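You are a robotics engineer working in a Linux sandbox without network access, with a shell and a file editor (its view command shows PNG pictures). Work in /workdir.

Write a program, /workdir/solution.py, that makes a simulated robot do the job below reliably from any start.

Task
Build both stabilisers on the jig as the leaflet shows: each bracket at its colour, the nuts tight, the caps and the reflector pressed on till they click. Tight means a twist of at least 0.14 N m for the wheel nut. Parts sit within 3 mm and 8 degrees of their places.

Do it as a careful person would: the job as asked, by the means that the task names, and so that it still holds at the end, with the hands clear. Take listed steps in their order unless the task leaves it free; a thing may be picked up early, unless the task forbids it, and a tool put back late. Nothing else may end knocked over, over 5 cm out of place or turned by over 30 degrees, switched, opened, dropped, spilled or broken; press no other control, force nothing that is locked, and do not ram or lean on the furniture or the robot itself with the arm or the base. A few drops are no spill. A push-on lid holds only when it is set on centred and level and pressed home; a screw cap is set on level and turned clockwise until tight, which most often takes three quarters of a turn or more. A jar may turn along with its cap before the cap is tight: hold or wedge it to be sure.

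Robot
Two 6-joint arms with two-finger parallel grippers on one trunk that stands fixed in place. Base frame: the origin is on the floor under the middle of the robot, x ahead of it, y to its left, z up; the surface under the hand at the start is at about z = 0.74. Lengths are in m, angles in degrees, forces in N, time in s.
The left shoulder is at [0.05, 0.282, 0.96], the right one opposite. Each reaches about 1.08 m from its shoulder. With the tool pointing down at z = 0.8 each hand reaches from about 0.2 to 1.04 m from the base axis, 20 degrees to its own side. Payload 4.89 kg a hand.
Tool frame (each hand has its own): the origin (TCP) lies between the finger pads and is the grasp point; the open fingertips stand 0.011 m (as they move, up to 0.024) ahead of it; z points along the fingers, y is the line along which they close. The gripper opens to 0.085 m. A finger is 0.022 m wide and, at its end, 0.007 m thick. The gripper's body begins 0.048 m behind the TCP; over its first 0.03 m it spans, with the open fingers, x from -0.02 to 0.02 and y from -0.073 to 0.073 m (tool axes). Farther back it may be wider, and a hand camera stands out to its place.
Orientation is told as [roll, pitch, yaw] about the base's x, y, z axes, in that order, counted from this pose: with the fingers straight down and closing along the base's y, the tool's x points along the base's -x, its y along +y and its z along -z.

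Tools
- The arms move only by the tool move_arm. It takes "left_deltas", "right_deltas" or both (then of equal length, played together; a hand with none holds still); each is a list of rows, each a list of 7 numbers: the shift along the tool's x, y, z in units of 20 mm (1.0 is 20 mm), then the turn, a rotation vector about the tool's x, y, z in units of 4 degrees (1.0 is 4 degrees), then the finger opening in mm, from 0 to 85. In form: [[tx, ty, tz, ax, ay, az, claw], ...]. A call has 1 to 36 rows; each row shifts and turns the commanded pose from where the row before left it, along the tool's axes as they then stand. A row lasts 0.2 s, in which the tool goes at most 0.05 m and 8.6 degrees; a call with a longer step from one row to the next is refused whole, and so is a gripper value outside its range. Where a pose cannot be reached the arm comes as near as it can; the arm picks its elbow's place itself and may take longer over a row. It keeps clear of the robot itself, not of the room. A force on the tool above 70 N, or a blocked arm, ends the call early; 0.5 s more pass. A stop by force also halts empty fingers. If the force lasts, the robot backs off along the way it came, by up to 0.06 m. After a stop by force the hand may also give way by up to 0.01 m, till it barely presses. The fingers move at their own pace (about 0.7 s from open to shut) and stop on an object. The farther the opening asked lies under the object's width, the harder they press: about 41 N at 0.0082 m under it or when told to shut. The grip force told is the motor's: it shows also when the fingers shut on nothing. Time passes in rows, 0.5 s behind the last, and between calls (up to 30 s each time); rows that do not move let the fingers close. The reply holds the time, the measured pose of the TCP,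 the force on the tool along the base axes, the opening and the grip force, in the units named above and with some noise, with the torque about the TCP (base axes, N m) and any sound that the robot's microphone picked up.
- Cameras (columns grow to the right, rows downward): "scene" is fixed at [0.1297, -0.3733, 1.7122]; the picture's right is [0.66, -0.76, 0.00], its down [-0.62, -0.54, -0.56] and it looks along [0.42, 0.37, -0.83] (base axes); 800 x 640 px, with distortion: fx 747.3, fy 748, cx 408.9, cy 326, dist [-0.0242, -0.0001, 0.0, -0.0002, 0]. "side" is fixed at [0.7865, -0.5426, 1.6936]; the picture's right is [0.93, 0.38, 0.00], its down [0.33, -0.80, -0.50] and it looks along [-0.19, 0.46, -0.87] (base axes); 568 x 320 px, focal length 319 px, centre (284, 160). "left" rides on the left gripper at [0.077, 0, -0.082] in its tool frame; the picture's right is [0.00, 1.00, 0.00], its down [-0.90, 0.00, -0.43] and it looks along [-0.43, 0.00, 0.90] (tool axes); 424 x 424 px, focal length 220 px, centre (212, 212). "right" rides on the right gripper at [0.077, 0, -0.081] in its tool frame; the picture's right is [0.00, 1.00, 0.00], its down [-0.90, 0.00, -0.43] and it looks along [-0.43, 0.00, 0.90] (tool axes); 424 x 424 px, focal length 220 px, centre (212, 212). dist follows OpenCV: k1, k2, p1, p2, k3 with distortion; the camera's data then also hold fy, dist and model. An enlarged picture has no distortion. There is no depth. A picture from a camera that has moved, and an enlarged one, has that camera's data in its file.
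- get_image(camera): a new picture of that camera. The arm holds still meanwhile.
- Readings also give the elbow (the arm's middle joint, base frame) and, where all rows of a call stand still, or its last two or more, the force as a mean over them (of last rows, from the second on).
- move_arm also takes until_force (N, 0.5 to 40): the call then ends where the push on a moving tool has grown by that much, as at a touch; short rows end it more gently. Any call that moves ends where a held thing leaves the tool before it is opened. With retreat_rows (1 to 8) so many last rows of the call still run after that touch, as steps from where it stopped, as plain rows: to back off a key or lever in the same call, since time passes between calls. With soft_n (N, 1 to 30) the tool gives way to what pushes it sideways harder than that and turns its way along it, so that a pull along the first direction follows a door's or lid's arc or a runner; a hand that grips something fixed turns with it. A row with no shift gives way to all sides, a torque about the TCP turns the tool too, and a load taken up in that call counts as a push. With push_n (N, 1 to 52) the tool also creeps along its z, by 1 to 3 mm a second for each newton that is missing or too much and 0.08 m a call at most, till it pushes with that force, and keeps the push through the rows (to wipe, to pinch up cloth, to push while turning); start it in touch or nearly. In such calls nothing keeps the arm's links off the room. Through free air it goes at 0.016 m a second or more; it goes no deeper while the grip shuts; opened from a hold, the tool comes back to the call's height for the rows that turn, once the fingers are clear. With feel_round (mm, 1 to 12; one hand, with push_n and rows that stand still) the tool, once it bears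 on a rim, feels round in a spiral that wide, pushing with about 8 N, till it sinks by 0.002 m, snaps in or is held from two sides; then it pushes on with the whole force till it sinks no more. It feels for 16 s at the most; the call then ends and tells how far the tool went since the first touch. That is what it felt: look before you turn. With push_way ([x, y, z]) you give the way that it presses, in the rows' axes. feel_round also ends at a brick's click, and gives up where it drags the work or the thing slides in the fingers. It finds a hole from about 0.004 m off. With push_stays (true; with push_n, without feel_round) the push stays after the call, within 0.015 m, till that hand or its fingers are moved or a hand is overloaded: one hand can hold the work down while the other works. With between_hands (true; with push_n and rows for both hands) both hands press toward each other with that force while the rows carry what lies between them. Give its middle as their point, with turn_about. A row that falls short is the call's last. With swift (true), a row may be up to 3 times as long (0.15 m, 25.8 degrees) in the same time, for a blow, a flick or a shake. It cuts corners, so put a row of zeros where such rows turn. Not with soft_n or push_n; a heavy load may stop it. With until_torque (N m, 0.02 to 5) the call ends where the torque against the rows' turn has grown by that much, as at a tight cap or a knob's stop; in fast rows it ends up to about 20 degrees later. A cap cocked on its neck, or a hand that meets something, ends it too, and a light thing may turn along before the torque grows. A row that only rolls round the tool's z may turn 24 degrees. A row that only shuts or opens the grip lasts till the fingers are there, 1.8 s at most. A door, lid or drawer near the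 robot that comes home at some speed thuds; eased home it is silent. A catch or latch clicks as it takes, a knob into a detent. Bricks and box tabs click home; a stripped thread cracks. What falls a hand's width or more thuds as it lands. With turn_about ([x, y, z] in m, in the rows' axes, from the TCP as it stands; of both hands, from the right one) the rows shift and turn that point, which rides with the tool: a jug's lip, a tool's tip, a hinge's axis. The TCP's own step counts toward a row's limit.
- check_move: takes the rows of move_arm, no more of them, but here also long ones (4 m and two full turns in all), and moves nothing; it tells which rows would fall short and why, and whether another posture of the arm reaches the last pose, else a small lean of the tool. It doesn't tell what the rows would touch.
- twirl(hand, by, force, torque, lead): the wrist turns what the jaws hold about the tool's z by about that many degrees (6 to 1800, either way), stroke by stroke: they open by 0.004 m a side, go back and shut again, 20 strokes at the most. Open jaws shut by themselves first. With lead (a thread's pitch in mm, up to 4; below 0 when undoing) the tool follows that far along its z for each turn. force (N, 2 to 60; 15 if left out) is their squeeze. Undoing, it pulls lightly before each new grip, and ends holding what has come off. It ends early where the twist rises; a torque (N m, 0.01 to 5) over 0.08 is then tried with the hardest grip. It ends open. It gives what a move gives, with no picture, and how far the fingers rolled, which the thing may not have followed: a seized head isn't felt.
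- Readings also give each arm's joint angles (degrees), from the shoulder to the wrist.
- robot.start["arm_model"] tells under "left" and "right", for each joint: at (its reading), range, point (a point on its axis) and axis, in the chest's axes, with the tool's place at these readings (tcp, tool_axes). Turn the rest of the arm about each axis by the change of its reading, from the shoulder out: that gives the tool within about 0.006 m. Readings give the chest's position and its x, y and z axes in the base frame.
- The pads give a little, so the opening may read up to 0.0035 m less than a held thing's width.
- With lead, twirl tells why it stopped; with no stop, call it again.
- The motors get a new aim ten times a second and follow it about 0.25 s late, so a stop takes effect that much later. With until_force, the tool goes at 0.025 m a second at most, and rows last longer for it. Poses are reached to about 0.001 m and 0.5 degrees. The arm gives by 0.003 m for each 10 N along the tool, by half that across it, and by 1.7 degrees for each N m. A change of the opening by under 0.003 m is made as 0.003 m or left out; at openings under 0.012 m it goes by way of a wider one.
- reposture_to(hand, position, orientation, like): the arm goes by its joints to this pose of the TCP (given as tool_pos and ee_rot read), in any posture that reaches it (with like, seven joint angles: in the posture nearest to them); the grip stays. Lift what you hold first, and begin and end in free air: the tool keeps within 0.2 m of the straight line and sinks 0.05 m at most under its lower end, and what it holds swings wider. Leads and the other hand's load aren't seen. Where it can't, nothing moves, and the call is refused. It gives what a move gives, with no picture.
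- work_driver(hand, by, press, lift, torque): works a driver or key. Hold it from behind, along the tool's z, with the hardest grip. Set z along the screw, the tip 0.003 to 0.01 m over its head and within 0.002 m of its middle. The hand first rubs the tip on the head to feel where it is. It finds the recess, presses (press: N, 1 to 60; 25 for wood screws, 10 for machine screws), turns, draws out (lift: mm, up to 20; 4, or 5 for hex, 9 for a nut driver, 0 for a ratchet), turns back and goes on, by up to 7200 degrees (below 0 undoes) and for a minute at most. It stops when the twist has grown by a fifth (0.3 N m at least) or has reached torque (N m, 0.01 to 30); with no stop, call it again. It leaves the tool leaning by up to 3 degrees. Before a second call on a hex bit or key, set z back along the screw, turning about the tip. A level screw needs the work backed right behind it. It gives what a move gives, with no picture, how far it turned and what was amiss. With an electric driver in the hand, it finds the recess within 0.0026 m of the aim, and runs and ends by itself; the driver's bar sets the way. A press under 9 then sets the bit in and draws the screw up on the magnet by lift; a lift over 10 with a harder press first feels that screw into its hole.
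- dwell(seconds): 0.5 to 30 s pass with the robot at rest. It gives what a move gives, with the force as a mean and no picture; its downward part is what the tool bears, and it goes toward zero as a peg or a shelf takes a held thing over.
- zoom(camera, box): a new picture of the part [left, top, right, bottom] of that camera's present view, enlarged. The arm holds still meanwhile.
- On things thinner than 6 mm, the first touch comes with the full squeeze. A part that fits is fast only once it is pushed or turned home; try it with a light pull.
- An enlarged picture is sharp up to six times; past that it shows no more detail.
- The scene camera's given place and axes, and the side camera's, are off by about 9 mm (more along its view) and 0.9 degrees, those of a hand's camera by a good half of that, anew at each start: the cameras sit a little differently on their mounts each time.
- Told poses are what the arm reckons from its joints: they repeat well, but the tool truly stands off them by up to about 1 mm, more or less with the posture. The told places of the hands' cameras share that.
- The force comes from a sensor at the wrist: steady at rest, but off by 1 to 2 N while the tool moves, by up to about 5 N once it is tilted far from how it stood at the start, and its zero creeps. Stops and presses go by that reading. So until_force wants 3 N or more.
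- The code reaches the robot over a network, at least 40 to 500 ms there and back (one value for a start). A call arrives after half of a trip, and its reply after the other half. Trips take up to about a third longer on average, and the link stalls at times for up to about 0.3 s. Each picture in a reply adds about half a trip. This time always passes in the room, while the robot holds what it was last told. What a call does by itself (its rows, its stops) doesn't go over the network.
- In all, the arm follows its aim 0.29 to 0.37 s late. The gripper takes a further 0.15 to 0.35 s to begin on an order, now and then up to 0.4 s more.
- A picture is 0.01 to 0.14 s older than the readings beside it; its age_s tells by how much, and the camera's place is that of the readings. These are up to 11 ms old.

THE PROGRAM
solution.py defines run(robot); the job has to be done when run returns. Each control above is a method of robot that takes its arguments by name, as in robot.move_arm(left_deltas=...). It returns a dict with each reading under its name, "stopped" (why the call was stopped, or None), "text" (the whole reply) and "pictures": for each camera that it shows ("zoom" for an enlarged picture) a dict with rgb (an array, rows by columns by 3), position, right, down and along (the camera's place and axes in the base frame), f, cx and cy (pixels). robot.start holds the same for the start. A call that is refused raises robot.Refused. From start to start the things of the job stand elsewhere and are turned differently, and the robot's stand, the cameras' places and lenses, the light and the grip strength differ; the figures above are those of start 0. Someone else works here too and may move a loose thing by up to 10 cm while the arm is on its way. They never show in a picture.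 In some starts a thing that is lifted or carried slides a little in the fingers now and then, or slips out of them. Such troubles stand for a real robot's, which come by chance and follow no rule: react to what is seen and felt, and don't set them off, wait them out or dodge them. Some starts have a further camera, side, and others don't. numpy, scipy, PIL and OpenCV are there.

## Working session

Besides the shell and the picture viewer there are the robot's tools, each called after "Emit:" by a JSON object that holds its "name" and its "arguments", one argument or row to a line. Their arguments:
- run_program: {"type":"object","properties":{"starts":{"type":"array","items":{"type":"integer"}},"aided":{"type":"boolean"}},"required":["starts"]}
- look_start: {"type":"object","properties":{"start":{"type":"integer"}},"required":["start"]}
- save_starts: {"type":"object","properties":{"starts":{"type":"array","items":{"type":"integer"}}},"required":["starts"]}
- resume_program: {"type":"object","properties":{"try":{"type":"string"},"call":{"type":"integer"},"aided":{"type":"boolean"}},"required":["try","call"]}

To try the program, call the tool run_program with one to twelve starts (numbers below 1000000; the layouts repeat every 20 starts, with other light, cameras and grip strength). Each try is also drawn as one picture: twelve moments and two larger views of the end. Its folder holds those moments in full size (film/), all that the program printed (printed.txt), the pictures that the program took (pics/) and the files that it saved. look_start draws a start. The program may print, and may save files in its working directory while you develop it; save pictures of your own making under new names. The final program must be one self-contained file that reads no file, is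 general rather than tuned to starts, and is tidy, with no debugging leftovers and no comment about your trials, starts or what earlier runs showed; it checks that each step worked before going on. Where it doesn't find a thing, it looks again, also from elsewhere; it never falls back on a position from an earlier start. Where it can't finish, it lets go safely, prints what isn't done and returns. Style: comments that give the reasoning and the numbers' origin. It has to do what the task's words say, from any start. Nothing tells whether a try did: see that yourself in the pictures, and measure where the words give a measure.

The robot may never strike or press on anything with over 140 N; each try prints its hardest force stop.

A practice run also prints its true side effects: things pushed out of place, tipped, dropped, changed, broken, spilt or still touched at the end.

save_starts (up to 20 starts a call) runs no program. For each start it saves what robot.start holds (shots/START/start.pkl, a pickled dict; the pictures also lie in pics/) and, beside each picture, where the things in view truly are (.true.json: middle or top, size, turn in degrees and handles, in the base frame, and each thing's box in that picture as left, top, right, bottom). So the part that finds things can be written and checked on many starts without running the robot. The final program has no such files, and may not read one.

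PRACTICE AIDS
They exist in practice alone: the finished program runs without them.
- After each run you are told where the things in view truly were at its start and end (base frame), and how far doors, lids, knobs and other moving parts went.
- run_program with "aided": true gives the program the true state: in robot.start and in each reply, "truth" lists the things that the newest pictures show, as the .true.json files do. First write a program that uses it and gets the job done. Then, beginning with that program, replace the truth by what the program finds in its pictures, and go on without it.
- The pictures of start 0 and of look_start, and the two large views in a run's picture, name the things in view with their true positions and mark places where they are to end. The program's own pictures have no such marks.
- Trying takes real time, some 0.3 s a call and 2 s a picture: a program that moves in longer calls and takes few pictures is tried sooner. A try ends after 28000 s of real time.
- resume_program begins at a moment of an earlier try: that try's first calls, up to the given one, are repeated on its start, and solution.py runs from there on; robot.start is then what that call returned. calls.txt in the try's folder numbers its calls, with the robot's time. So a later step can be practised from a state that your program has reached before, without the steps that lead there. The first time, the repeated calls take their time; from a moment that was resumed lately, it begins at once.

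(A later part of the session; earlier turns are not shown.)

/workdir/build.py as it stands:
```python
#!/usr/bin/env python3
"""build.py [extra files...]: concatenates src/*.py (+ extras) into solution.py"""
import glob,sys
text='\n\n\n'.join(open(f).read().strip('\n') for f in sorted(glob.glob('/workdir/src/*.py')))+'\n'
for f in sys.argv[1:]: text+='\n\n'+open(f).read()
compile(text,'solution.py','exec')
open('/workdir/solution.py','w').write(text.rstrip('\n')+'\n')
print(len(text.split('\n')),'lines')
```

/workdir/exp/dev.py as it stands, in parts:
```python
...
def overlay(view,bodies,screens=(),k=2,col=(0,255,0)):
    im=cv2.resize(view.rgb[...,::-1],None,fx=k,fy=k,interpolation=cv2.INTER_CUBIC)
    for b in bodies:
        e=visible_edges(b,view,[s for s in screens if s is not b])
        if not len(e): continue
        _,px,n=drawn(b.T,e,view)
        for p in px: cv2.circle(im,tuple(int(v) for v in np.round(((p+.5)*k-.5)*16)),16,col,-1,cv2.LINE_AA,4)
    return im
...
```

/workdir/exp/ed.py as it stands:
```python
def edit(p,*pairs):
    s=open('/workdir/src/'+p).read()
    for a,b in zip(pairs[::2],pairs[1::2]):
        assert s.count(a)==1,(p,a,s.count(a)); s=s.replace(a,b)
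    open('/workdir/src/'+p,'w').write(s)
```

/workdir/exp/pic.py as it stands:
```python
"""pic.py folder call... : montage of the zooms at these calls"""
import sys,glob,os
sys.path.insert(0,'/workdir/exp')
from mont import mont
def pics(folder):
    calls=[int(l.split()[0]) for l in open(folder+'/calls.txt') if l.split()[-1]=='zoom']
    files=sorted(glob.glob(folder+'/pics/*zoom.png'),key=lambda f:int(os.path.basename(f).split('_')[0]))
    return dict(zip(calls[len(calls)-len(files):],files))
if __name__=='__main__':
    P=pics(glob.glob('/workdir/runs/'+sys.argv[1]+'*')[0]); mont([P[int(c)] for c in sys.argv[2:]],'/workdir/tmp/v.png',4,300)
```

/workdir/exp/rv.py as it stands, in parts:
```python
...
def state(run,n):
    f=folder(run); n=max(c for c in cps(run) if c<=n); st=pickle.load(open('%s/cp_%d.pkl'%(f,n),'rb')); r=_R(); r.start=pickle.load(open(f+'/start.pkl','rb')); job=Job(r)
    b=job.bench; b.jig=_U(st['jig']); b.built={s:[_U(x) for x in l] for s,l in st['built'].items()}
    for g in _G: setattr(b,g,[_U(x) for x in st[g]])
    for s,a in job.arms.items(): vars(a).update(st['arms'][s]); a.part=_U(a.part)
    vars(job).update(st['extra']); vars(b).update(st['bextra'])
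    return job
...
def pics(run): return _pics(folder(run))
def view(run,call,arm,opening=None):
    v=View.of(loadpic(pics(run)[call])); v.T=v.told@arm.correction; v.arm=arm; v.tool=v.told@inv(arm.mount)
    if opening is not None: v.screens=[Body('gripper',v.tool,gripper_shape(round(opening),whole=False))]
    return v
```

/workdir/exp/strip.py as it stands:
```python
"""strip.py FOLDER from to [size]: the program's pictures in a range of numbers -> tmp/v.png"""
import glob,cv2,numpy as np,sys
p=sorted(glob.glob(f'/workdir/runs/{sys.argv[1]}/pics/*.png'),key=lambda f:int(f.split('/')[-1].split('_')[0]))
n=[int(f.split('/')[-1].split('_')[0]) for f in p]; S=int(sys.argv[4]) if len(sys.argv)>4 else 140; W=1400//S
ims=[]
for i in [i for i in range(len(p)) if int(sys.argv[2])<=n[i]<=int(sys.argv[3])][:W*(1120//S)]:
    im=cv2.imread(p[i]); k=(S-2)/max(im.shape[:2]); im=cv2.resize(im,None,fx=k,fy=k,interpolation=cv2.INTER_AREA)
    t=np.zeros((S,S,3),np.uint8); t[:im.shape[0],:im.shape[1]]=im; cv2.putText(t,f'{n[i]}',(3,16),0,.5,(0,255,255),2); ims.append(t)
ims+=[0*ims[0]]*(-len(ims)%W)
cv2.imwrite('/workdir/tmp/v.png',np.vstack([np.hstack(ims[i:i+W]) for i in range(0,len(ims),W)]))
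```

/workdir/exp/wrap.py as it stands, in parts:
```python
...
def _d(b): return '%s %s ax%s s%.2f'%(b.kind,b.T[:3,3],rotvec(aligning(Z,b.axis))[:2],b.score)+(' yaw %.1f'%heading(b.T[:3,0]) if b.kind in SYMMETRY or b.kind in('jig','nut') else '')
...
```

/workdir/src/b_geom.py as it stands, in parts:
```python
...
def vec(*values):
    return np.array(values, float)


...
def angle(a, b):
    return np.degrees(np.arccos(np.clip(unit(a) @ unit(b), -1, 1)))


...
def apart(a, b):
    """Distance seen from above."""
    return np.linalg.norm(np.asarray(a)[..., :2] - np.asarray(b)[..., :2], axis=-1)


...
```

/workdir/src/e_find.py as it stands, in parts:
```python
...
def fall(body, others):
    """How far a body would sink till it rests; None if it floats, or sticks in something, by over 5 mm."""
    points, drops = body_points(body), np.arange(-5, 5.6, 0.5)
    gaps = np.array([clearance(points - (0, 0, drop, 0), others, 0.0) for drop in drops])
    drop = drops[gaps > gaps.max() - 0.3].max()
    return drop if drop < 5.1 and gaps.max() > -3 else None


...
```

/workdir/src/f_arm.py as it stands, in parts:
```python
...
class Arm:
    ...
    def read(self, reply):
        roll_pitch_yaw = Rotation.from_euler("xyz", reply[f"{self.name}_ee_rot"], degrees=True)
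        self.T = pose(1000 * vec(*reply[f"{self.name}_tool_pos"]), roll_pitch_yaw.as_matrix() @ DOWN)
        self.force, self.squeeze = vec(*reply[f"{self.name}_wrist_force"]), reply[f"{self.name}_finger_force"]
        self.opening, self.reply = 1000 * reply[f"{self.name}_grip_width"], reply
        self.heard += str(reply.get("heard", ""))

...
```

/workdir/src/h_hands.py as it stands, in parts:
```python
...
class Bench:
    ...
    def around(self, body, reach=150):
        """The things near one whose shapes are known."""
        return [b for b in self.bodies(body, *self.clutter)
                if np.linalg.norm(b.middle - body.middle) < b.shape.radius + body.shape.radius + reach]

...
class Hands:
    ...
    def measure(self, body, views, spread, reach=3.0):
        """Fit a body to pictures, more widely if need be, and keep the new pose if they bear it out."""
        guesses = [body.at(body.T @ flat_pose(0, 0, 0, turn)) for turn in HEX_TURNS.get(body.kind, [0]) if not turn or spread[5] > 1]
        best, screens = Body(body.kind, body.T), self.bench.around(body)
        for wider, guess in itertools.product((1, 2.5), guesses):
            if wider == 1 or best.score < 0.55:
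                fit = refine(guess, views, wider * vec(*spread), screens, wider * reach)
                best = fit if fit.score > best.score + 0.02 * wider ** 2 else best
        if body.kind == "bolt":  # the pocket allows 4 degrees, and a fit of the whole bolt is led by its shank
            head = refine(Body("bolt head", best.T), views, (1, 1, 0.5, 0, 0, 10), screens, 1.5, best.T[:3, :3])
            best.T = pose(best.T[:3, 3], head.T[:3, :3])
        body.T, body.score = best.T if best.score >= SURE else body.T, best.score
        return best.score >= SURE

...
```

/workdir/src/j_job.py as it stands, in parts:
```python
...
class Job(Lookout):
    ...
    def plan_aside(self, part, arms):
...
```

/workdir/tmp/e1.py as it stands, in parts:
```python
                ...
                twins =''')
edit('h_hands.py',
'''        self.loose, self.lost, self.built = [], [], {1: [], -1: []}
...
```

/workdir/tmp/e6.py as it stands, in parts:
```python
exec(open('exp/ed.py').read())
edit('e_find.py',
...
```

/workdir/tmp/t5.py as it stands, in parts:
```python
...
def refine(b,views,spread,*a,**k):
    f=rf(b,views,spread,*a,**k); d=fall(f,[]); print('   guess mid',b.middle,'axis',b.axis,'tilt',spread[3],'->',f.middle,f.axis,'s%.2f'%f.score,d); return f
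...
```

```bash
cd /workdir && python3 exp/strip.py 043_start65 112 175 175; sed -n 103,165p runs/043_start65/calls.txt | awk '{printf "%s:%s:%s ", $1,$2,substr($4,1,1)}'; sed -n '/def play/,/def track/p;/def move/,/def fingers/p' src/f_arm.py; sed -n '/^def plan_drag/,$p' src/g_plan.py
```

```text
103:43.7:z 104:43.8:z 105:75.9:m 106:80.7:m 107:80.8:z 108:84.1:m 109:84.2:z 110:91.9:m 111:92.0:z 112:95.0:m 113:95.0:z 114:96.5:m 115:96.6:z 116:97.9:m 117:98.0:z 118:99.5:m 119:99.5:z 120:100.8:m 121:100.9:z 122:116.9:m 123:117.0:z 124:119.1:m 125:119.1:z 126:149.8:m 127:156.3:m 128:159.8:m 129:162.6:m 130:165.1:m 131:166.2:m 132:169.7:m 133:172.5:m 134:172.6:z 135:174.1:m 136:174.1:z 137:175.4:m 138:175.5:z 139:177.1:m 140:177.2:z 141:178.6:m 142:178.7:z 143:194.3:m 144:194.4:z 145:197.7:m 146:197.8:z 147:207.1:m 148:207.1:z 149:209.7:m 150:211.2:m 151:213.7:m 152:213.8:z 153:213.9:z 154:218.1:m 155:220.3:m 156:221.5:m 157:223.4:m 158:225.7:m 159:225.8:z 160:227.1:m 161:227.1:z 162:228.5:m 163:228.6:z 164:229.9:m 165:230.0:z     def play(self, poses, claw=None, **options):
        """Run through poses, one row each.  Returns why the arm was stopped, or None."""
        self.claw = self.claw if claw is None else float(np.clip(claw, 0, 85))
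        for first in range(0, len(poses), MAX_ROWS):
            rows, before = [], self.aim
            for T in poses[first:first + MAX_ROWS]:
                step, self.aim = inv(self.aim) @ T, T
                rows.append([*map(float, step[:3, 3] / 20), *map(float, rotvec(step[:3, :3]) / 4), self.claw])
            try:
                self.read(self.robot.move_arm(**{f"{self.name}_deltas": rows}, **options))
            except self.robot.Refused as refusal:
                self.aim = before
                raise Trouble(f"a move was refused: {refusal}")
            self.track(before, cut_short=self.reply["stopped"] or "push_n" in options)
            if self.part and self.claw < self.width and self.dropped():
                raise Trouble(f"the {self.part.kind} slipped out of the fingers")
            if self.reply["stopped"]:
                break
        return self.reply["stopped"]

    def track(self, before, cut_short):
    def move(self, T, step=ROW_SHIFT, claw=None, **options):
        return self.play(self.between(self.aim, T, step), claw, **options)

    def feel(self, legs, force=5.0):
        """Go along legs of (shift, mm per row) until a touch.  A stop acts 0.25 s late, hence the short rows."""
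        poses = [self.aim]
        for shift, step in legs:
            poses += self.between(poses[-1], shifted(poses[-1], shift), step)
        return self.play(poses[1:], until_force=force)

    def press(self, poses, force):
        """Run through poses while pressing straight down."""
        self.play(poses, push_n=force, push_way=[*map(float, -self.aim[2, :3])])

    def settle(self, T, within=0.2):
        """Bring the tool, as read, onto a pose: the joints stick, so the aim has to lead them a little."""
        for _ in range(3):
            miss = T[:3, 3] - self.T[:3, 3]
            if np.hypot(miss[0], miss[1]) < within:
                break
            self.play([shifted(self.aim, np.clip(miss, -1.5, 1.5))], until_force=8)

    def grip(self, claw):
        self.play([self.aim], claw)

    # Pictures

    def fingers(self, T):
def plan_drag(part, arms, others, shifts):
    """An arm, and the poses through which its shut fingertips reach in, come down on a part and draw it along
    by the first of some shifts that is open; or None."""
    points = body_points(part) + (0, 0, 1, 0)
    top, snug = vec(*part.middle[:2], points[:, 2].max()), min(clearance(points, others, 0), 0) - 0.5

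    def clear(arm, path):
        poses = (T for A, B in zip(path, path[1:]) for T in arm.between(A, B, 8))
        return all(arm.reaches(T) and not touches(hand_points(arm, T, 0), others) for T in poses)

    def way_out(T):
        return [T, shifted(T, 8 * Z), shifted(T, 8 * Z - 70 * T[:3, 2])]

    starts = []
    for pitch, yaw, arm in itertools.product((0, 30, 50, 62), range(0, 360, 30), arms):
        T = pose(top, rot(Z, yaw) @ rot(Y, pitch) @ DOWN) @ pose((PAD_HALF if pitch else 0, 0, -fingertip(0)))
        if clear(arm, [T, *way_out(T)]):
            starts.append((pitch / 30 + arm.strain(T), arm, T))
    for shift in shifts if starts else ():
        if all(clearance(points + (*step, 0), others, 0) > snug for step in np.linspace(0 * shift, shift, 10)):
            for _, arm, T in sorted(starts, key=lambda start: start[0]):
                if clear(arm, [T, *way_out(shifted(T, shift))]):
                    return arm, way_out(T)[::-1] + [shifted(T, shift)]
    return None
```

View /workdir/tmp/v.png

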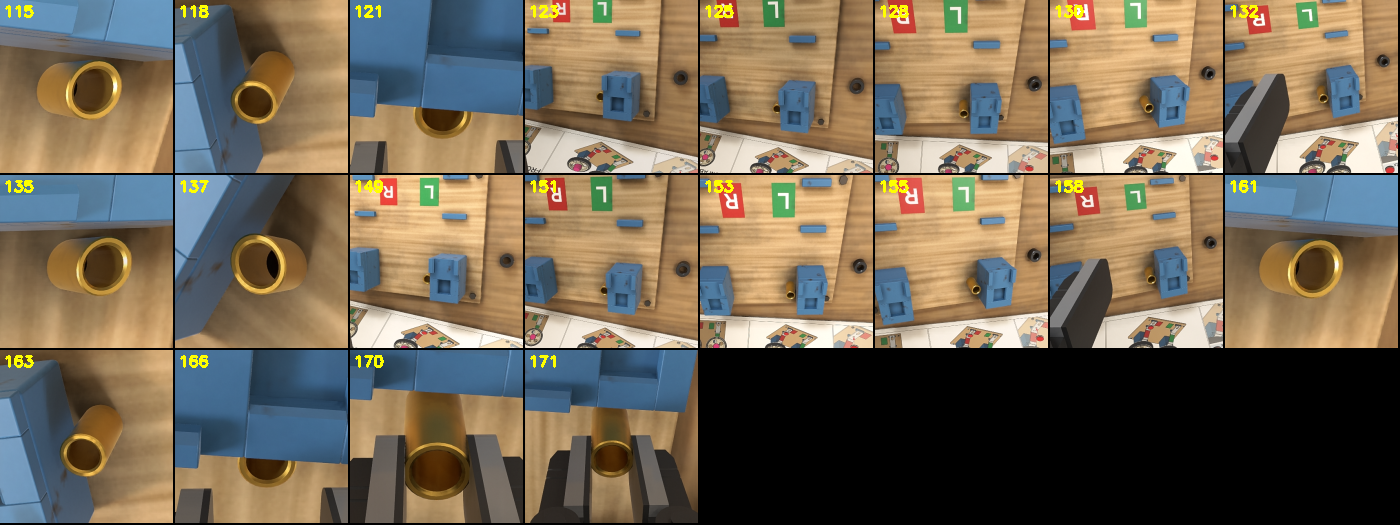

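```bash
cd /workdir && cat > solution.py <<'E'
def run(robot):
    print([l[:200] for l in robot.start["text"].split("\n") if l.startswith(("stopped","left_tool_pos","left_ee","left_wrist","right_tool_pos","right_ee","right_wrist"))])
E
cat > tmp/t7.py <<'E'
exec(open('/workdir/exp/rv.py').read())
run='047_start65'; job=state(run,298); P=pics(run); part=min((b for b in job.bench.loose if b.kind=='bush'),key=lambda b:apart(b.middle,vec(891,84,0)))
print(_d(job.bench.jig),_d(part)); cs=[c for c in P if 298<c<=303]; print(cs)
ims=[]
for side in (1,-1):
    arm=job.arms[side]; v=[view(run,c,arm,85) for c in cs]; near=job.bench.around(part)
    fits=[refine(part,v,s,near,r) for s,r in (((3,3,2,4,4,6),4),((7.5,7.5,5,10,10,15),10),((3,3,1,0,0,6),4),((3,3,1,0,0,6),7))]
    for f in fits: print(side,_d(f),fall(f,near))
    ims.append(np.hstack([cv2.resize(overlay(x,[f],near,k=1),(230,230)) for f in (part,fits[0],fits[1]) for x in v]))
cv2.imwrite('tmp/v.png',np.vstack(ims))
E
python3 tmp/t7.py; sed -n '/^ 298/,/^ 309/p' runs/047_start65/log.txt | cut -c1-170 | head -20
```

```text
jig [895.27  40.34 740.  ] ax[ 0. -0.] s0.62 yaw 0.0 bush [892.06  84.41 748.11] ax[-0. -0.] s0.68
[301, 303]
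1 bush [890.58  85.71 747.72] ax[ 2.03 -0.79] s0.37 -0.5
1 bush [883.8   89.13 747.6 ] ax[12.22 11.42] s0.56 -0.5
1 bush [889.11  84.05 748.12] ax[0. 0.] s0.37 0.0
1 bush [889.91  82.7  747.52] ax[ 0. -0.] s0.75 -0.5
-1 bush [892.76  83.49 747.14] ax[ 3.64 -1.37] s0.18 -1.5
-1 bush [885.41  83.69 736.55] ax[ 1.12 10.92] s0.35 None
-1 bush [892.04  82.37 747.95] ax[0. 0.] s0.23 0.0
-1 bush [892.68  81.06 748.01] ax[0. 0.] s0.24 0.0
 298  149.2  stock: short [] weak []
 298  149.2  == move: bolt 1  [cp 298] cpu 118 real 248
 298  149.2  put aside bush [892.06  84.41 748.11] ax[-0. -0.] s0.68
 303  191.0  measure bush [883.8   89.13 747.6 ] ax[12.22 11.42] s0.56 moved [-8.27  4.73 -0.51] 
 303  191.0  !! TROUBLE no way to take the bush as it lies
 303  191.0  == move: bolt 1  [cp 303] cpu 134 real 285
 303  191.0  put aside bush [883.8   89.13 747.6 ] ax[12.22 11.42] s0.56
 308  219.8  measure bush [884.76  84.83 746.8 ] ax[ 2.52 11.96] s0.54 moved [ 0.96 -4.3  -0.8 ] 
 308  219.8  !! TROUBLE no way to take the bush as it lies
 308  219.8  == move: bolt 1  [cp 308] cpu 148 real 315
 308  219.8  put aside bush [884.76  84.83 746.8 ] ax[ 2.52 11.96] s0.54
 308  219.8  drag bush [884.76  84.83 746.8 ] ax[ 2.52 11.96] s0.54
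 308  219.8  !! TROUBLE the bush can't be got at
 313  262.6    > move_arm {'until_force': 4} | stopped in row the force on the tool changed by  [] [887.2  86.1 804.8] F [-1.3, 0.6, 2.7] M [0.01, -0.17, 0.15] 0.0 96.3
 314  268.4    > move_arm {'push_n': 5, 'push_way': [-0.5001889614586141, 0.00023914419558887176, 0.8659162463223605]} |  [] [801.6  35.1 785.4] F [-1.1, 0.8, 0.8] M [-0.
 316  273.9  == move: bolt 1 lost ['bush']  [cp 316] cpu 166 real 365
 316  273.9  find again bush [798.39  33.19 746.8 ] ax[ 2.52 11.96] s0.54
 326  284.4  found bush [887.03  83.07 755.44] ax[ 41.25 -79.46] s0.63
 326  284.4  == move: bolt 1  [cp 326] cpu 168 real 375
 330  292.7  measure jig [895.57  40.28 739.91] ax[ 0.01 -0.01] s0.72 yaw 0.1 moved [ 0.3  -0.06 -0.09] 
```

Emit:
{"name": "resume_program", "arguments": {
  "try": "043_start65",
  "call": 130
}}

```text
start 65: the program ran to its end; ended at 165 s after 0 calls; force stops 1, the hardest at 79 N; side effects: none; picture: runs/048_start65/film.png
truly, at the start (base frame, m): wheel bolt middle [0.674, 0.132, 0.785], turned -81.0 degrees; green-banded bracket middle [0.829, 0.321, 0.77], turned -165.0 degrees; thick spacer middle [0.859, 0.195, 0.746], turned -94.0 degrees; wheel washer middle [0.658, 0.231, 0.759], turned -81.0 degrees; brass bush middle [0.891, 0.084, 0.763], turned 38.0 degrees; stabiliser wheel middle [1.035, 0.408, 0.755], turned 131.0 degrees; wheel washer middle [0.622, 0.124, 0.759], turned -81.0 degrees; wheel bolt middle [0.779, -0.168, 0.785], turned -92.0 degrees; red-banded bracket middle [0.856, -0.231, 0.77], turned -3.0 degrees; thick spacer middle [0.851, -0.41, 0.746], turned 123.0 degrees; wheel washer middle [0.775, -0.268, 0.759], turned -92.0 degrees; brass bush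 middle [0.771, -0.406, 0.755], turned 81.0 degrees; stabiliser wheel middle [1.028, -0.298, 0.755], turned 63.0 degrees; wheel washer middle [0.727, -0.166, 0.759], turned -92.0 degrees; wheel nut middle [0.615, 0.174, 0.763], turned -81.0 degrees; hub cap middle [0.605, 0.308, 0.761], turned -160.0 degrees
truly, at the end (base frame, m): wheel bolt middle [0.674, 0.132, 0.785], turned -81.0 degrees; green-banded bracket middle [0.829, 0.321, 0.77], turned -165.0 degrees; thick spacer middle [0.859, 0.195, 0.746], turned -94.0 degrees; wheel washer middle [0.658, 0.231, 0.759], turned -81.0 degrees; brass bush middle [0.891, 0.084, 0.764], turned 38.0 degrees; stabiliser wheel middle [1.035, 0.408, 0.755], turned 131.0 degrees; wheel washer middle [0.622, 0.124, 0.759], turned -81.0 degrees; wheel bolt middle [0.779, -0.168, 0.785], turned -92.0 degrees; red-banded bracket middle [0.856, -0.231, 0.77], turned -3.0 degrees; thick spacer middle [0.851, -0.41, 0.746], turned 123.0 degrees; wheel washer middle [0.775, -0.268, 0.759], turned -92.0 degrees; brass bush middle [0.771, -0.406, 0.755], turned 81.0 degrees; stabiliser wheel middle [1.028, -0.298, 0.755], turned 63.0 degrees; wheel washer middle [0.727, -0.166, 0.759], turned -92.0 degrees; wheel nut middle [0.615, 0.174, 0.763], turned -81.0 degrees; hub cap middle [0.605, 0.308, 0.761], turned -160.0 degrees
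['left_tool_pos: [0.8783, 0.0822, 0.806]', 'left_ee_rot: [-2.6, 29.8, 87.3]', 'left_wrist_force: [-1.4, 0.2, 1.7]', 'right_tool_pos: [0.3607, -0.7502, 1.0492]', 'right_ee_rot: [0.0, -0.1, 0.1]', 'right_wrist_force: [0.0, -0.3, 0.2]', 'stopped in row 10 (left hand): the force on the tool passed its limit at 79 N (the readings are from after the stop); the commanded pose is now the measured one']
```

View /workdir/tmp/v.png

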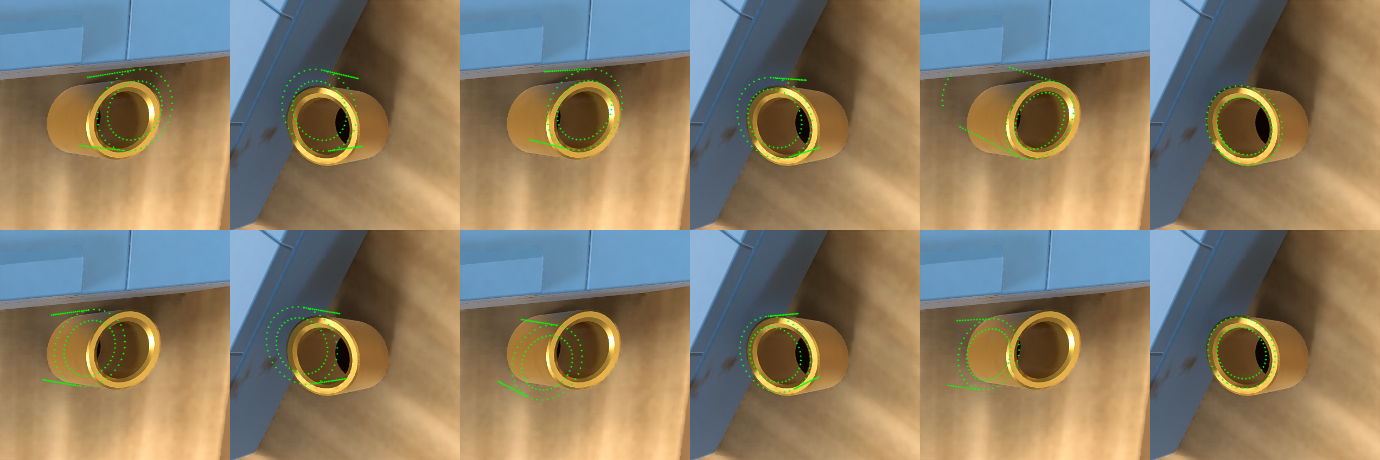

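```bash
cd /workdir && cat > tmp/e7.py <<'E'
exec(open('exp/ed.py').read())
edit('h_hands.py',
'''        """Fit a body to pictures, more widely if need be, and keep the new pose if they bear it out."""
''','''        """Fit a body to pictures, more widely if need be, and keep the new pose if they bear it out.

        The first wide fit keeps the tilt, as a slim part that may tilt leans over to whatever edge is near."""
''',
'''        for wider, guess in itertools.product((1, 2.5), guesses):
''','''        for (wider, tilt), guess in itertools.product(((1, 1), (1.8, 0), (2.5, 1)), guesses):
''',
'''wider * vec(*spread), screens''','''wider * vec(*spread) * (1, 1, 1, tilt, tilt, 1), screens''')
E
python3 tmp/e7.py; cat > tmp/t8.py <<'E'
exec(open('/workdir/exp/rv.py').read())
run='047_start65'; job=state(run,298); P=pics(run); part=min((b for b in job.bench.loose if b.kind=='bush'),key=lambda b:apart(b.middle,vec(891,84,0))); T=part.T
for cs in ((301,303),(306,308)):
    cs=[c for c in P if cs[0]-2<c<=cs[1]]; part.T=T
    v=[view(run,c,job.arms[1],85) for c in cs]; print(cs,job.measure(part,v,(3,3,2,4,4,6),4.0),_d(part))
    pl=job.plan_aside(part,dict.fromkeys(job.arms.values(),0.0)); print(pl and (pl.arm.name,pl.cost,pl.opening,pl.hold.T[:3,3],angle(pl.hold.T[:3,2],-Z)))
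E
python3 tmp/t8.py; python3 build.py; awk 'length>150' solution.py | wc -l
```

```text
[301, 303] True bush [889.89  82.73 747.29] ax[ 0. -0.] s0.75
('left', np.float64(2.6316410103627623), 25, array([889.46,  77.25, 790.76]), np.float64(8.537736462515939e-07))
[306, 308] False bush [892.06  84.41 748.11] ax[-0. -0.] s0.34
('left', np.float64(2.6697837776119555), 25, array([891.65,  78.92, 791.59]), np.float64(0.0))
2205 lines
0
```

Emit:
{"name": "run_program", "arguments": {
  "starts": [60,61,62,63,66,67,68,73,76,85]
}}

```text
start 60: the program ran to its end; ended at 1791 s after 756 calls; force stops 0; side effects: none; picture: runs/049_start60/film.png
truly, at the start (base frame, m): wheel bolt middle [0.492, 0.188, 0.785], turned -99.0 degrees; green-banded bracket middle [0.628, 0.268, 0.77], turned 173.0 degrees; thick spacer middle [0.416, 0.317, 0.75], turned -104.0 degrees; wheel washer middle [0.507, 0.286, 0.759], turned -99.0 degrees; brass bush middle [0.474, 0.043, 0.755], turned -42.0 degrees; stabiliser wheel middle [0.75, 0.411, 0.755], turned 80.0 degrees; wheel washer middle [0.441, 0.195, 0.759], turned -99.0 degrees; wheel bolt middle [0.574, -0.15, 0.785], turned -93.0 degrees; red-banded bracket middle [0.65, -0.193, 0.77], turned -1.0 degrees; thick spacer middle [0.701, -0.132, 0.746], turned 102.0 degrees; wheel washer middle [0.568, -0.25, 0.759], turned -93.0 degrees; brass bush middle [0.603, 0.046, 0.763], turned 121.0 degrees; stabiliser wheel middle [0.818, -0.268, 0.755], turned 33.0 degrees; wheel washer middle [0.522, -0.147, 0.759], turned -93.0 degrees; wheel nut middle [0.448, 0.245, 0.763], turned -99.0 degrees; hub cap middle [0.366, 0.397, 0.754], turned -148.0 degrees
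truly, at the end (base frame, m): wheel bolt middle [0.695, 0.115, 0.824], turned -95.0 degrees; green-banded bracket middle [0.625, 0.114, 0.778], turned -89.0 degrees; thick spacer middle [0.695, 0.115, 0.806], turned -150.0 degrees; wheel washer middle [0.695, 0.116, 0.813], turned -120.0 degrees; brass bush middle [0.696, -0.035, 0.829], turned -46.0 degrees; stabiliser wheel middle [0.696, 0.116, 0.829], turned 50.0 degrees; wheel washer middle [0.695, 0.115, 0.846], turned -106.0 degrees; wheel bolt middle [0.696, -0.035, 0.824], turned -95.0 degrees; red-banded bracket middle [0.625, -0.036, 0.778], turned -89.0 degrees; thick spacer middle [0.696, -0.035, 0.806], turned 103.0 degrees; wheel washer middle [0.696, -0.035, 0.813], turned -75.0 degrees; brass bush middle [0.695, 0.115, 0.829], turned 128.0 degrees; stabiliser wheel middle [0.696, -0.035, 0.829], turned 42.0 degrees; wheel washer middle [0.696, -0.035, 0.846], turned -92.0 degrees; wheel nut middle [0.695, 0.115, 0.852], turned -134.0 degrees; hub cap middle [0.696, 0.116, 0.85], turned -158.0 degrees
Setback: the spacer slipped out of the fingers.
Setback: the spacer slipped out of the fingers.
Setback: the cap is no longer where it was.
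Both stabilisers are built.

start 61: the program ran to its end; ended at 1444 s after 738 calls; force stops 0; side effects: none; picture: runs/049_start61/film.png
truly, at the start (base frame, m): wheel bolt middle [0.577, 0.238, 0.785], turned -84.0 degrees; green-banded bracket middle [0.66, 0.256, 0.77], turned 180.0 degrees; thick spacer middle [0.459, 0.017, 0.746], turned -11.0 degrees; wheel washer middle [0.566, 0.338, 0.759], turned -84.0 degrees; brass bush middle [0.461, 0.118, 0.755], turned -95.0 degrees; stabiliser wheel middle [0.793, 0.429, 0.755], turned -121.0 degrees; wheel washer middle [0.525, 0.233, 0.759], turned -84.0 degrees; wheel bolt middle [0.566, -0.15, 0.785], turned -90.0 degrees; red-banded bracket middle [0.69, -0.199, 0.77], turned 1.0 degrees; thick spacer middle [0.607, 0.085, 0.754], turned 146.0 degrees; wheel washer middle [0.566, -0.25, 0.759], turned -90.0 degrees; brass bush middle [0.431, -0.114, 0.755], turned 164.0 degrees; stabiliser wheel middle [0.842, -0.298, 0.755], turned -97.0 degrees; wheel washer middle [0.514, -0.15, 0.759], turned -90.0 degrees; wheel nut middle [0.52, 0.282, 0.763], turned -84.0 degrees; hub cap middle [0.467, 0.398, 0.759], turned 171.0 degrees
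truly, at the end (base frame, m): wheel bolt middle [0.696, 0.115, 0.824], turned -95.0 degrees; green-banded bracket middle [0.624, 0.114, 0.778], turned -90.0 degrees; thick spacer middle [0.695, -0.035, 0.806], turned -29.0 degrees; wheel washer middle [0.696, 0.115, 0.813], turned -88.0 degrees; brass bush middle [0.696, 0.115, 0.829], turned -122.0 degrees; stabiliser wheel middle [0.697, 0.115, 0.829], turned -150.0 degrees; wheel washer middle [0.696, 0.115, 0.846], turned -92.0 degrees; wheel bolt middle [0.695, -0.035, 0.824], turned -94.0 degrees; red-banded bracket middle [0.624, -0.036, 0.778], turned -89.0 degrees; thick spacer middle [0.696, 0.115, 0.806], turned 159.0 degrees; wheel washer middle [0.695, -0.035, 0.813], turned -74.0 degrees; brass bush middle [0.695, -0.035, 0.829], turned 153.0 degrees; stabiliser wheel middle [0.695, -0.035, 0.829], turned -79.0 degrees; wheel washer middle [0.695, -0.035, 0.846], turned -90.0 degrees; wheel nut middle [0.696, 0.115, 0.852], turned -124.0 degrees; hub cap middle [0.697, 0.115, 0.85], turned 150.0 degrees
Setback: the cap has slid in the fingers.
Both stabilisers are built.

start 62: the program ran to its end; ended at 2026 s after 914 calls; force stops 0; side effects: none; picture: runs/049_start62/film.png
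truly, at the start (base frame, m): wheel bolt middle [0.56, 0.181, 0.785], turned -91.0 degrees; green-banded bracket middle [0.749, 0.262, 0.77], turned -146.0 degrees; thick spacer middle [0.48, -0.114, 0.746], turned -147.0 degrees; wheel washer middle [0.562, 0.281, 0.759], turned -91.0 degrees; brass bush middle [0.622, 0.405, 0.755], turned 71.0 degrees; stabiliser wheel middle [0.932, 0.307, 0.755], turned 94.0 degrees; wheel washer middle [0.508, 0.182, 0.759], turned -91.0 degrees; wheel bolt middle [0.616, -0.191, 0.785], turned -84.0 degrees; red-banded bracket middle [0.745, -0.274, 0.77], turned -8.0 degrees; thick spacer middle [0.693, -0.145, 0.75], turned 3.0 degrees; wheel washer middle [0.626, -0.29, 0.759], turned -84.0 degrees; brass bush middle [0.546, -0.06, 0.755], turned 120.0 degrees; stabiliser wheel middle [0.897, -0.362, 0.755], turned -3.0 degrees; wheel washer middle [0.565, -0.196, 0.759], turned -84.0 degrees; wheel nut middle [0.509, 0.232, 0.763], turned -91.0 degrees; hub cap middle [0.469, 0.35, 0.759], turned 12.0 degrees
truly, at the end (base frame, m): wheel bolt middle [0.746, 0.065, 0.824], turned -95.0 degrees; green-banded bracket middle [0.675, 0.065, 0.778], turned -90.0 degrees; wheel washer middle [0.746, 0.065, 0.813], turned -105.0 degrees; brass bush middle [0.746, 0.065, 0.829], turned 34.0 degrees; stabiliser wheel middle [0.746, 0.065, 0.829], turned 85.0 degrees; wheel washer middle [0.745, 0.066, 0.846], turned -95.0 degrees; wheel bolt middle [0.745, -0.085, 0.824], turned -94.0 degrees; red-banded bracket middle [0.675, -0.086, 0.778], turned -89.0 degrees; thick spacer middle [0.746, -0.085, 0.806], turned -127.0 degrees; brass bush middle [0.746, -0.085, 0.829], turned 113.0 degrees; stabiliser wheel middle [0.746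, -0.085, 0.829], turned 26.0 degrees; wheel nut middle [0.746, 0.065, 0.852], turned -123.0 degrees; hub cap middle [0.746, 0.065, 0.85], turned -18.0 degrees; hub cap middle [0.746, -0.085, 0.85], turned -176.0 degrees; round reflector middle [0.636, -0.087, 0.762], turned 35.0 degrees; cap nut middle [0.685, -0.751, 0.875], turned -90.0 degrees
Setback: the green bracket slipped out of the fingers.
Setback: the bolt has come off its seat.
Setback: the green bracket slipped out of the fingers.
Both stabilisers are built.

start 63: the program ran to its end; ended at 1591 s after 706 calls; force stops 0; side effects: none; picture: runs/049_start63/film.png
truly, at the start (base frame, m): wheel bolt middle [0.652, 0.063, 0.785], turned -94.0 degrees; green-banded bracket middle [0.742, 0.106, 0.77], turned -172.0 degrees; thick spacer middle [0.664, -0.069, 0.754], turned -43.0 degrees; wheel washer middle [0.658, 0.163, 0.759], turned -94.0 degrees; brass bush middle [0.586, -0.084, 0.755], turned 121.0 degrees; stabiliser wheel middle [0.95, 0.238, 0.755], turned 83.0 degrees; wheel washer middle [0.6, 0.067, 0.759], turned -94.0 degrees; wheel bolt middle [0.666, -0.3, 0.785], turned -90.0 degrees; red-banded bracket middle [0.742, -0.335, 0.77], turned 12.0 degrees; thick spacer middle [0.522, -0.143, 0.746], turned 1.0 degrees; wheel washer middle [0.666, -0.4, 0.759], turned -90.0 degrees; brass bush middle [0.73, -0.485, 0.755], turned 21.0 degrees; stabiliser wheel middle [0.873, -0.472, 0.755], turned 93.0 degrees; wheel washer middle [0.614, -0.3, 0.759], turned -90.0 degrees; wheel nut middle [0.603, 0.117, 0.763], turned -94.0 degrees; hub cap middle [0.405, 0.13, 0.754], turned -142.0 degrees
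truly, at the end (base frame, m): wheel bolt middle [0.794, -0.035, 0.824], turned -94.0 degrees; green-banded bracket middle [0.724, -0.036, 0.778], turned -89.0 degrees; thick spacer middle [0.795, -0.035, 0.806], turned -56.0 degrees; wheel washer middle [0.795, -0.035, 0.813], turned -121.0 degrees; brass bush middle [0.794, -0.034, 0.829], turned 133.0 degrees; stabiliser wheel middle [0.795, -0.034, 0.829], turned 54.0 degrees; wheel washer middle [0.794, -0.035, 0.846], turned -106.0 degrees; wheel bolt middle [0.795, -0.185, 0.824], turned -94.0 degrees; red-banded bracket middle [0.724, -0.186, 0.778], turned -89.0 degrees; thick spacer middle [0.795, -0.184, 0.806], turned -19.0 degrees; brass bush middle [0.795, -0.184, 0.829], turned 39.0 degrees; stabiliser wheel middle [0.794, -0.184, 0.829], turned 129.0 degrees; wheel washer middle [0.794, -0.185, 0.846], turned -78.0 degrees; wheel nut middle [0.794, -0.035, 0.852], turned -137.0 degrees; hub cap middle [0.795, -0.034, 0.85], turned -141.0 degrees; hub cap middle [0.794, -0.184, 0.85], turned -89.0 degrees
Both stabilisers are built.

start 66: the program ran to its end; ended at 1413 s after 744 calls; force stops 0; side effects: none; picture: runs/049_start66/film.png
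truly, at the start (base frame, m): wheel bolt middle [0.612, 0.005, 0.785], turned -122.0 degrees; green-banded bracket middle [0.781, 0.147, 0.77], turned 166.0 degrees; thick spacer middle [0.789, -0.13, 0.754], turned 64.0 degrees; wheel washer middle [0.665, 0.09, 0.759], turned -122.0 degrees; brass bush middle [0.627, -0.081, 0.755], turned 79.0 degrees; stabiliser wheel middle [0.915, 0.275, 0.755], turned 85.0 degrees; wheel washer middle [0.568, 0.033, 0.759], turned -122.0 degrees; wheel bolt middle [0.716, -0.3, 0.785], turned -90.0 degrees; red-banded bracket middle [0.796, -0.354, 0.77], turned 6.0 degrees; thick spacer middle [0.682, -0.117, 0.754], turned -142.0 degrees; wheel washer middle [0.716, -0.4, 0.759], turned -90.0 degrees; brass bush middle [0.618, -0.414, 0.755], turned -89.0 degrees; stabiliser wheel middle [0.933, -0.453, 0.755], turned -40.0 degrees; wheel washer middle [0.664, -0.3, 0.759], turned -90.0 degrees; wheel nut middle [0.595, 0.075, 0.763], turned -122.0 degrees; hub cap middle [0.6, 0.159, 0.76], turned 65.0 degrees
truly, at the end (base frame, m): wheel bolt middle [0.845, -0.035, 0.824], turned -154.0 degrees; green-banded bracket middle [0.774, -0.036, 0.778], turned -89.0 degrees; thick spacer middle [0.845, -0.185, 0.806], turned 117.0 degrees; wheel washer middle [0.845, -0.035, 0.813], turned -133.0 degrees; brass bush middle [0.845, -0.035, 0.829], turned 76.0 degrees; stabiliser wheel middle [0.844, -0.034, 0.829], turned 77.0 degrees; wheel washer middle [0.845, -0.035, 0.846], turned -122.0 degrees; wheel bolt middle [0.845, -0.185, 0.824], turned -94.0 degrees; red-banded bracket middle [0.774, -0.186, 0.778], turned -89.0 degrees; thick spacer middle [0.844, -0.035, 0.806], turned -146.0 degrees; wheel washer middle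 [0.845, -0.185, 0.813], turned -74.0 degrees; brass bush middle [0.844, -0.184, 0.829], turned -72.0 degrees; stabiliser wheel middle [0.844, -0.185, 0.829], turned -22.0 degrees; wheel washer middle [0.845, -0.184, 0.846], turned -77.0 degrees; wheel nut middle [0.845, -0.035, 0.852], turned -155.0 degrees; hub cap middle [0.844, -0.034, 0.85], turned 50.0 degrees
Setback: the green bracket slipped out of the fingers.
Both stabilisers are built.

start 67: the program ran to its end; ended at 1537 s after 671 calls; force stops 0; side effects: none; picture: runs/049_start67/film.png
truly, at the start (base frame, m): wheel bolt middle [0.566, 0.28, 0.785], turned -90.0 degrees; green-banded bracket middle [0.534, 0.198, 0.761], turned 109.0 degrees; thick spacer middle [0.424, 0.109, 0.746], turned -154.0 degrees; wheel washer middle [0.566, 0.38, 0.759], turned -90.0 degrees; brass bush middle [0.581, 0.339, 0.765], turned -8.0 degrees; stabiliser wheel middle [0.769, 0.376, 0.755], turned -85.0 degrees; wheel washer middle [0.514, 0.28, 0.759], turned -90.0 degrees; wheel bolt middle [0.57, -0.095, 0.785], turned -101.0 degrees; red-banded bracket middle [0.653, -0.142, 0.77], turned -2.0 degrees; thick spacer middle [0.465, 0.005, 0.746], turned -157.0 degrees; wheel washer middle [0.55, -0.193, 0.759], turned -101.0 degrees; brass bush middle [0.4, 0.026, 0.755], turned 106.0 degrees; stabiliser wheel middle [0.829, -0.286, 0.755], turned 145.0 degrees; wheel washer middle [0.519, -0.085, 0.759], turned -101.0 degrees; wheel nut middle [0.514, 0.33, 0.763], turned -90.0 degrees; hub cap middle [0.363, 0.338, 0.754], turned 127.0 degrees
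truly, at the end (base frame, m): wheel bolt middle [0.694, 0.165, 0.824], turned -94.0 degrees; green-banded bracket middle [0.624, 0.164, 0.778], turned -89.0 degrees; thick spacer middle [0.695, 0.165, 0.806], turned -143.0 degrees; wheel washer middle [0.694, 0.166, 0.813], turned -118.0 degrees; brass bush middle [0.694, 0.166, 0.829], turned -28.0 degrees; stabiliser wheel middle [0.694, 0.166, 0.829], turned -114.0 degrees; wheel washer middle [0.694, 0.166, 0.846], turned -107.0 degrees; wheel bolt middle [0.695, 0.015, 0.824], turned -94.0 degrees; red-banded bracket middle [0.624, 0.014, 0.778], turned -89.0 degrees; thick spacer middle [0.695, 0.016, 0.806], turned -160.0 degrees; brass bush middle [0.695, 0.015, 0.829], turned 86.0 degrees; stabiliser wheel middle [0.696, 0.015, 0.829], turned 175.0 degrees; wheel washer middle [0.695, 0.015, 0.846], turned -101.0 degrees; wheel nut middle [0.694, 0.165, 0.852], turned -124.0 degrees; hub cap middle [0.694, 0.166, 0.85], turned 109.0 degrees; hub cap middle [0.696, 0.015, 0.85], turned 93.0 degrees
Both stabilisers are built.

start 68: the program ran to its end; ended at 1369 s after 724 calls; force stops 0; side effects: none; picture: runs/049_start68/film.png
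truly, at the start (base frame, m): wheel bolt middle [0.621, 0.0, 0.785], turned -94.0 degrees; green-banded bracket middle [0.779, 0.198, 0.77], turned -159.0 degrees; thick spacer middle [0.782, -0.069, 0.754], turned -140.0 degrees; wheel washer middle [0.627, 0.1, 0.759], turned -94.0 degrees; brass bush middle [0.691, 0.103, 0.755], turned 124.0 degrees; stabiliser wheel middle [0.928, 0.339, 0.755], turned -60.0 degrees; wheel washer middle [0.569, 0.004, 0.759], turned -94.0 degrees; wheel bolt middle [0.73, -0.243, 0.785], turned -91.0 degrees; red-banded bracket middle [0.845, -0.246, 0.756], turned 5.0 degrees; thick spacer middle [0.773, 0.027, 0.754], turned 40.0 degrees; wheel washer middle [0.728, -0.343, 0.759], turned -91.0 degrees; brass bush middle [0.651, -0.482, 0.755], turned -140.0 degrees; stabiliser wheel middle [0.992, -0.426, 0.755], turned -53.0 degrees; wheel washer middle [0.678, -0.242, 0.759], turned -91.0 degrees; wheel nut middle [0.572, 0.053, 0.763], turned -94.0 degrees; hub cap middle [0.585, 0.176, 0.764], turned -63.0 degrees
truly, at the end (base frame, m): wheel bolt middle [0.844, 0.015, 0.824], turned -95.0 degrees; green-banded bracket middle [0.774, 0.015, 0.778], turned -90.0 degrees; thick spacer middle [0.845, -0.134, 0.806], turned -104.0 degrees; wheel washer middle [0.844, 0.015, 0.813], turned -91.0 degrees; brass bush middle [0.844, 0.015, 0.829], turned 119.0 degrees; stabiliser wheel middle [0.844, 0.015, 0.829], turned -82.0 degrees; wheel washer middle [0.844, 0.015, 0.846], turned -76.0 degrees; wheel bolt middle [0.845, -0.135, 0.824], turned -94.0 degrees; red-banded bracket middle [0.774, -0.136, 0.778], turned -88.0 degrees; thick spacer middle [0.844, 0.016, 0.806], turned -44.0 degrees; wheel washer middle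 [0.845, -0.134, 0.813], turned -77.0 degrees; brass bush middle [0.844, -0.134, 0.829], turned -108.0 degrees; stabiliser wheel middle [0.844, -0.134, 0.829], turned -35.0 degrees; wheel washer middle [0.844, -0.134, 0.846], turned -84.0 degrees; wheel nut middle [0.844, 0.015, 0.852], turned -138.0 degrees; hub cap middle [0.844, 0.015, 0.85], turned -67.0 degrees
Setback: the spacer is no longer where it was.
Both stabilisers are built.

start 73: the program ran to its end; ended at 1552 s after 789 calls; force stops 0; side effects: none; picture: runs/049_start73/film.png
truly, at the start (base frame, m): wheel bolt middle [0.444, 0.035, 0.785], turned -92.0 degrees; green-banded bracket middle [0.619, 0.198, 0.77], turned -162.0 degrees; thick spacer middle [0.571, -0.119, 0.754], turned -135.0 degrees; wheel washer middle [0.446, 0.135, 0.759], turned -92.0 degrees; brass bush middle [0.598, 0.358, 0.755], turned 60.0 degrees; stabiliser wheel middle [0.783, 0.249, 0.755], turned -61.0 degrees; wheel washer middle [0.392, 0.037, 0.759], turned -92.0 degrees; wheel bolt middle [0.566, -0.25, 0.785], turned -90.0 degrees; red-banded bracket middle [0.629, -0.195, 0.754], turned -91.0 degrees; thick spacer middle [0.643, -0.093, 0.754], turned 30.0 degrees; wheel washer middle [0.566, -0.35, 0.759], turned -90.0 degrees; brass bush middle [0.74, -0.21, 0.755], turned 144.0 degrees; stabiliser wheel middle [0.803, -0.406, 0.755], turned 161.0 degrees; wheel washer middle [0.514, -0.25, 0.759], turned -90.0 degrees; wheel nut middle [0.393, 0.087, 0.763], turned -92.0 degrees; hub cap middle [0.368, 0.227, 0.759], turned -19.0 degrees
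truly, at the end (base frame, m): wheel bolt middle [0.694, 0.015, 0.824], turned -94.0 degrees; green-banded bracket middle [0.624, 0.014, 0.778], turned -88.0 degrees; thick spacer middle [0.695, 0.015, 0.806], turned -104.0 degrees; wheel washer middle [0.694, 0.015, 0.813], turned -89.0 degrees; brass bush middle [0.694, 0.016, 0.829], turned 30.0 degrees; stabiliser wheel middle [0.695, 0.016, 0.829], turned -67.0 degrees; wheel washer middle [0.694, 0.015, 0.846], turned -77.0 degrees; wheel bolt middle [0.694, -0.135, 0.824], turned -94.0 degrees; red-banded bracket middle [0.624, -0.136, 0.778], turned -88.0 degrees; thick spacer middle [0.694, -0.134, 0.806], turned -60.0 degrees; wheel washer middle [0.694, -0.134, 0.813], turned -75.0 degrees; brass bush middle [0.694, -0.135, 0.829], turned 135.0 degrees; stabiliser wheel middle [0.694, -0.134, 0.829], turned -179.0 degrees; wheel washer middle [0.694, -0.135, 0.846], turned -74.0 degrees; wheel nut middle [0.694, 0.015, 0.852], turned -123.0 degrees; hub cap middle [0.695, 0.016, 0.85], turned -88.0 degrees
Setback: the bolt has slid in the fingers.
Setback: the wheel slipped out of the fingers.
Both stabilisers are built.

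start 76: the program ran to its end; ended at 1542 s after 840 calls; force stops 0; side effects: none; picture: runs/049_start76/film.png
truly, at the start (base frame, m): wheel bolt middle [0.666, 0.13, 0.785], turned -90.0 degrees; green-banded bracket middle [0.78, 0.164, 0.77], turned 174.0 degrees; thick spacer middle [0.582, 0.038, 0.746], turned 24.0 degrees; wheel washer middle [0.666, 0.23, 0.759], turned -90.0 degrees; brass bush middle [0.668, 0.025, 0.763], turned 31.0 degrees; stabiliser wheel middle [0.943, 0.312, 0.755], turned 103.0 degrees; wheel washer middle [0.614, 0.13, 0.759], turned -90.0 degrees; wheel bolt middle [0.522, -0.112, 0.785], turned -54.0 degrees; red-banded bracket middle [0.713, -0.33, 0.77], turned -2.0 degrees; thick spacer middle [0.581, -0.308, 0.75], turned -170.0 degrees; wheel washer middle [0.581, -0.193, 0.759], turned -54.0 degrees; brass bush middle [0.782, -0.08, 0.763], turned -82.0 degrees; stabiliser wheel middle [0.861, -0.346, 0.755], turned -37.0 degrees; wheel washer middle [0.48, -0.142, 0.759], turned -54.0 degrees; wheel nut middle [0.614, 0.18, 0.763], turned -90.0 degrees; hub cap middle [0.542, 0.245, 0.754], turned -124.0 degrees
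truly, at the end (base frame, m): wheel bolt middle [0.796, 0.015, 0.824], turned -94.0 degrees; green-banded bracket middle [0.724, 0.014, 0.778], turned -90.0 degrees; thick spacer middle [0.796, 0.015, 0.806], turned 29.0 degrees; wheel washer middle [0.796, 0.015, 0.813], turned -106.0 degrees; brass bush middle [0.796, -0.135, 0.829], turned -1.0 degrees; stabiliser wheel middle [0.796, 0.016, 0.829], turned 91.0 degrees; wheel washer middle [0.796, 0.015, 0.846], turned -92.0 degrees; wheel bolt middle [0.795, -0.135, 0.824], turned -94.0 degrees; red-banded bracket middle [0.724, -0.136, 0.778], turned -89.0 degrees; brass bush middle [0.796, 0.015, 0.829], turned -63.0 degrees; stabiliser wheel middle [0.796, -0.134, 0.829], turned -15.0 degrees; wheel nut middle [0.796, 0.015, 0.852], turned -122.0 degrees; hub cap middle [0.796, 0.016, 0.85], turned -128.0 degrees; hub cap middle [0.796, -0.134, 0.85], turned -157.0 degrees; round reflector middle [0.685, -0.137, 0.762], turned -167.0 degrees; cap nut middle [0.735, -0.739, 0.875], turned -90.0 degrees
Setback: the cap is no longer where it was.
Setback: the wheel slipped out of the fingers.
Setback: the nut slipped out of the fingers.
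Setback: the reflector has slid in the fingers.
Both stabilisers are built.

start 85: the program ran to its end; ended at 1594 s after 711 calls; force stops 0; side effects: none; picture: runs/049_start85/film.png
truly, at the start (base frame, m): wheel bolt middle [0.674, 0.132, 0.785], turned -81.0 degrees; green-banded bracket middle [0.829, 0.32, 0.77], turned -165.0 degrees; thick spacer middle [0.859, 0.195, 0.746], turned -94.0 degrees; wheel washer middle [0.659, 0.231, 0.759], turned -81.0 degrees; brass bush middle [0.891, 0.084, 0.763], turned 38.0 degrees; stabiliser wheel middle [1.035, 0.407, 0.755], turned 131.0 degrees; wheel washer middle [0.622, 0.124, 0.759], turned -81.0 degrees; wheel bolt middle [0.779, -0.168, 0.785], turned -92.0 degrees; red-banded bracket middle [0.856, -0.232, 0.77], turned -3.0 degrees; thick spacer middle [0.851, -0.41, 0.746], turned 123.0 degrees; wheel washer middle [0.775, -0.268, 0.759], turned -92.0 degrees; brass bush middle [0.771, -0.407, 0.755], turned 81.0 degrees; stabiliser wheel middle [1.027, -0.298, 0.755], turned 63.0 degrees; wheel washer middle [0.727, -0.167, 0.759], turned -92.0 degrees; wheel nut middle [0.615, 0.174, 0.763], turned -81.0 degrees; hub cap middle [0.606, 0.308, 0.761], turned -160.0 degrees
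truly, at the end (base frame, m): wheel bolt middle [0.896, 0.115, 0.824], turned -95.0 degrees; green-banded bracket middle [0.824, 0.114, 0.778], turned -89.0 degrees; thick spacer middle [0.896, 0.115, 0.806], turned -101.0 degrees; wheel washer middle [0.896, 0.115, 0.813], turned -90.0 degrees; brass bush middle [0.895, 0.115, 0.829], turned 115.0 degrees; stabiliser wheel middle [0.895, 0.115, 0.829], turned 115.0 degrees; wheel washer middle [0.895, 0.115, 0.846], turned -79.0 degrees; wheel bolt middle [0.895, -0.035, 0.824], turned -94.0 degrees; red-banded bracket middle [0.824, -0.036, 0.778], turned -89.0 degrees; thick spacer middle [0.894, -0.035, 0.806], turned 163.0 degrees; wheel washer middle [0.894, -0.035, 0.813], turned -75.0 degrees; brass bush middle [0.894, -0.035, 0.829], turned 104.0 degrees; stabiliser wheel middle [0.894, -0.035, 0.829], turned 75.0 degrees; wheel washer middle [0.894, -0.035, 0.846], turned -102.0 degrees; wheel nut middle [0.896, 0.115, 0.852], turned -125.0 degrees; hub cap middle [0.895, 0.115, 0.85], turned 104.0 degrees
Setback: the nut didn't come tight.
Both stabilisers are built.
```

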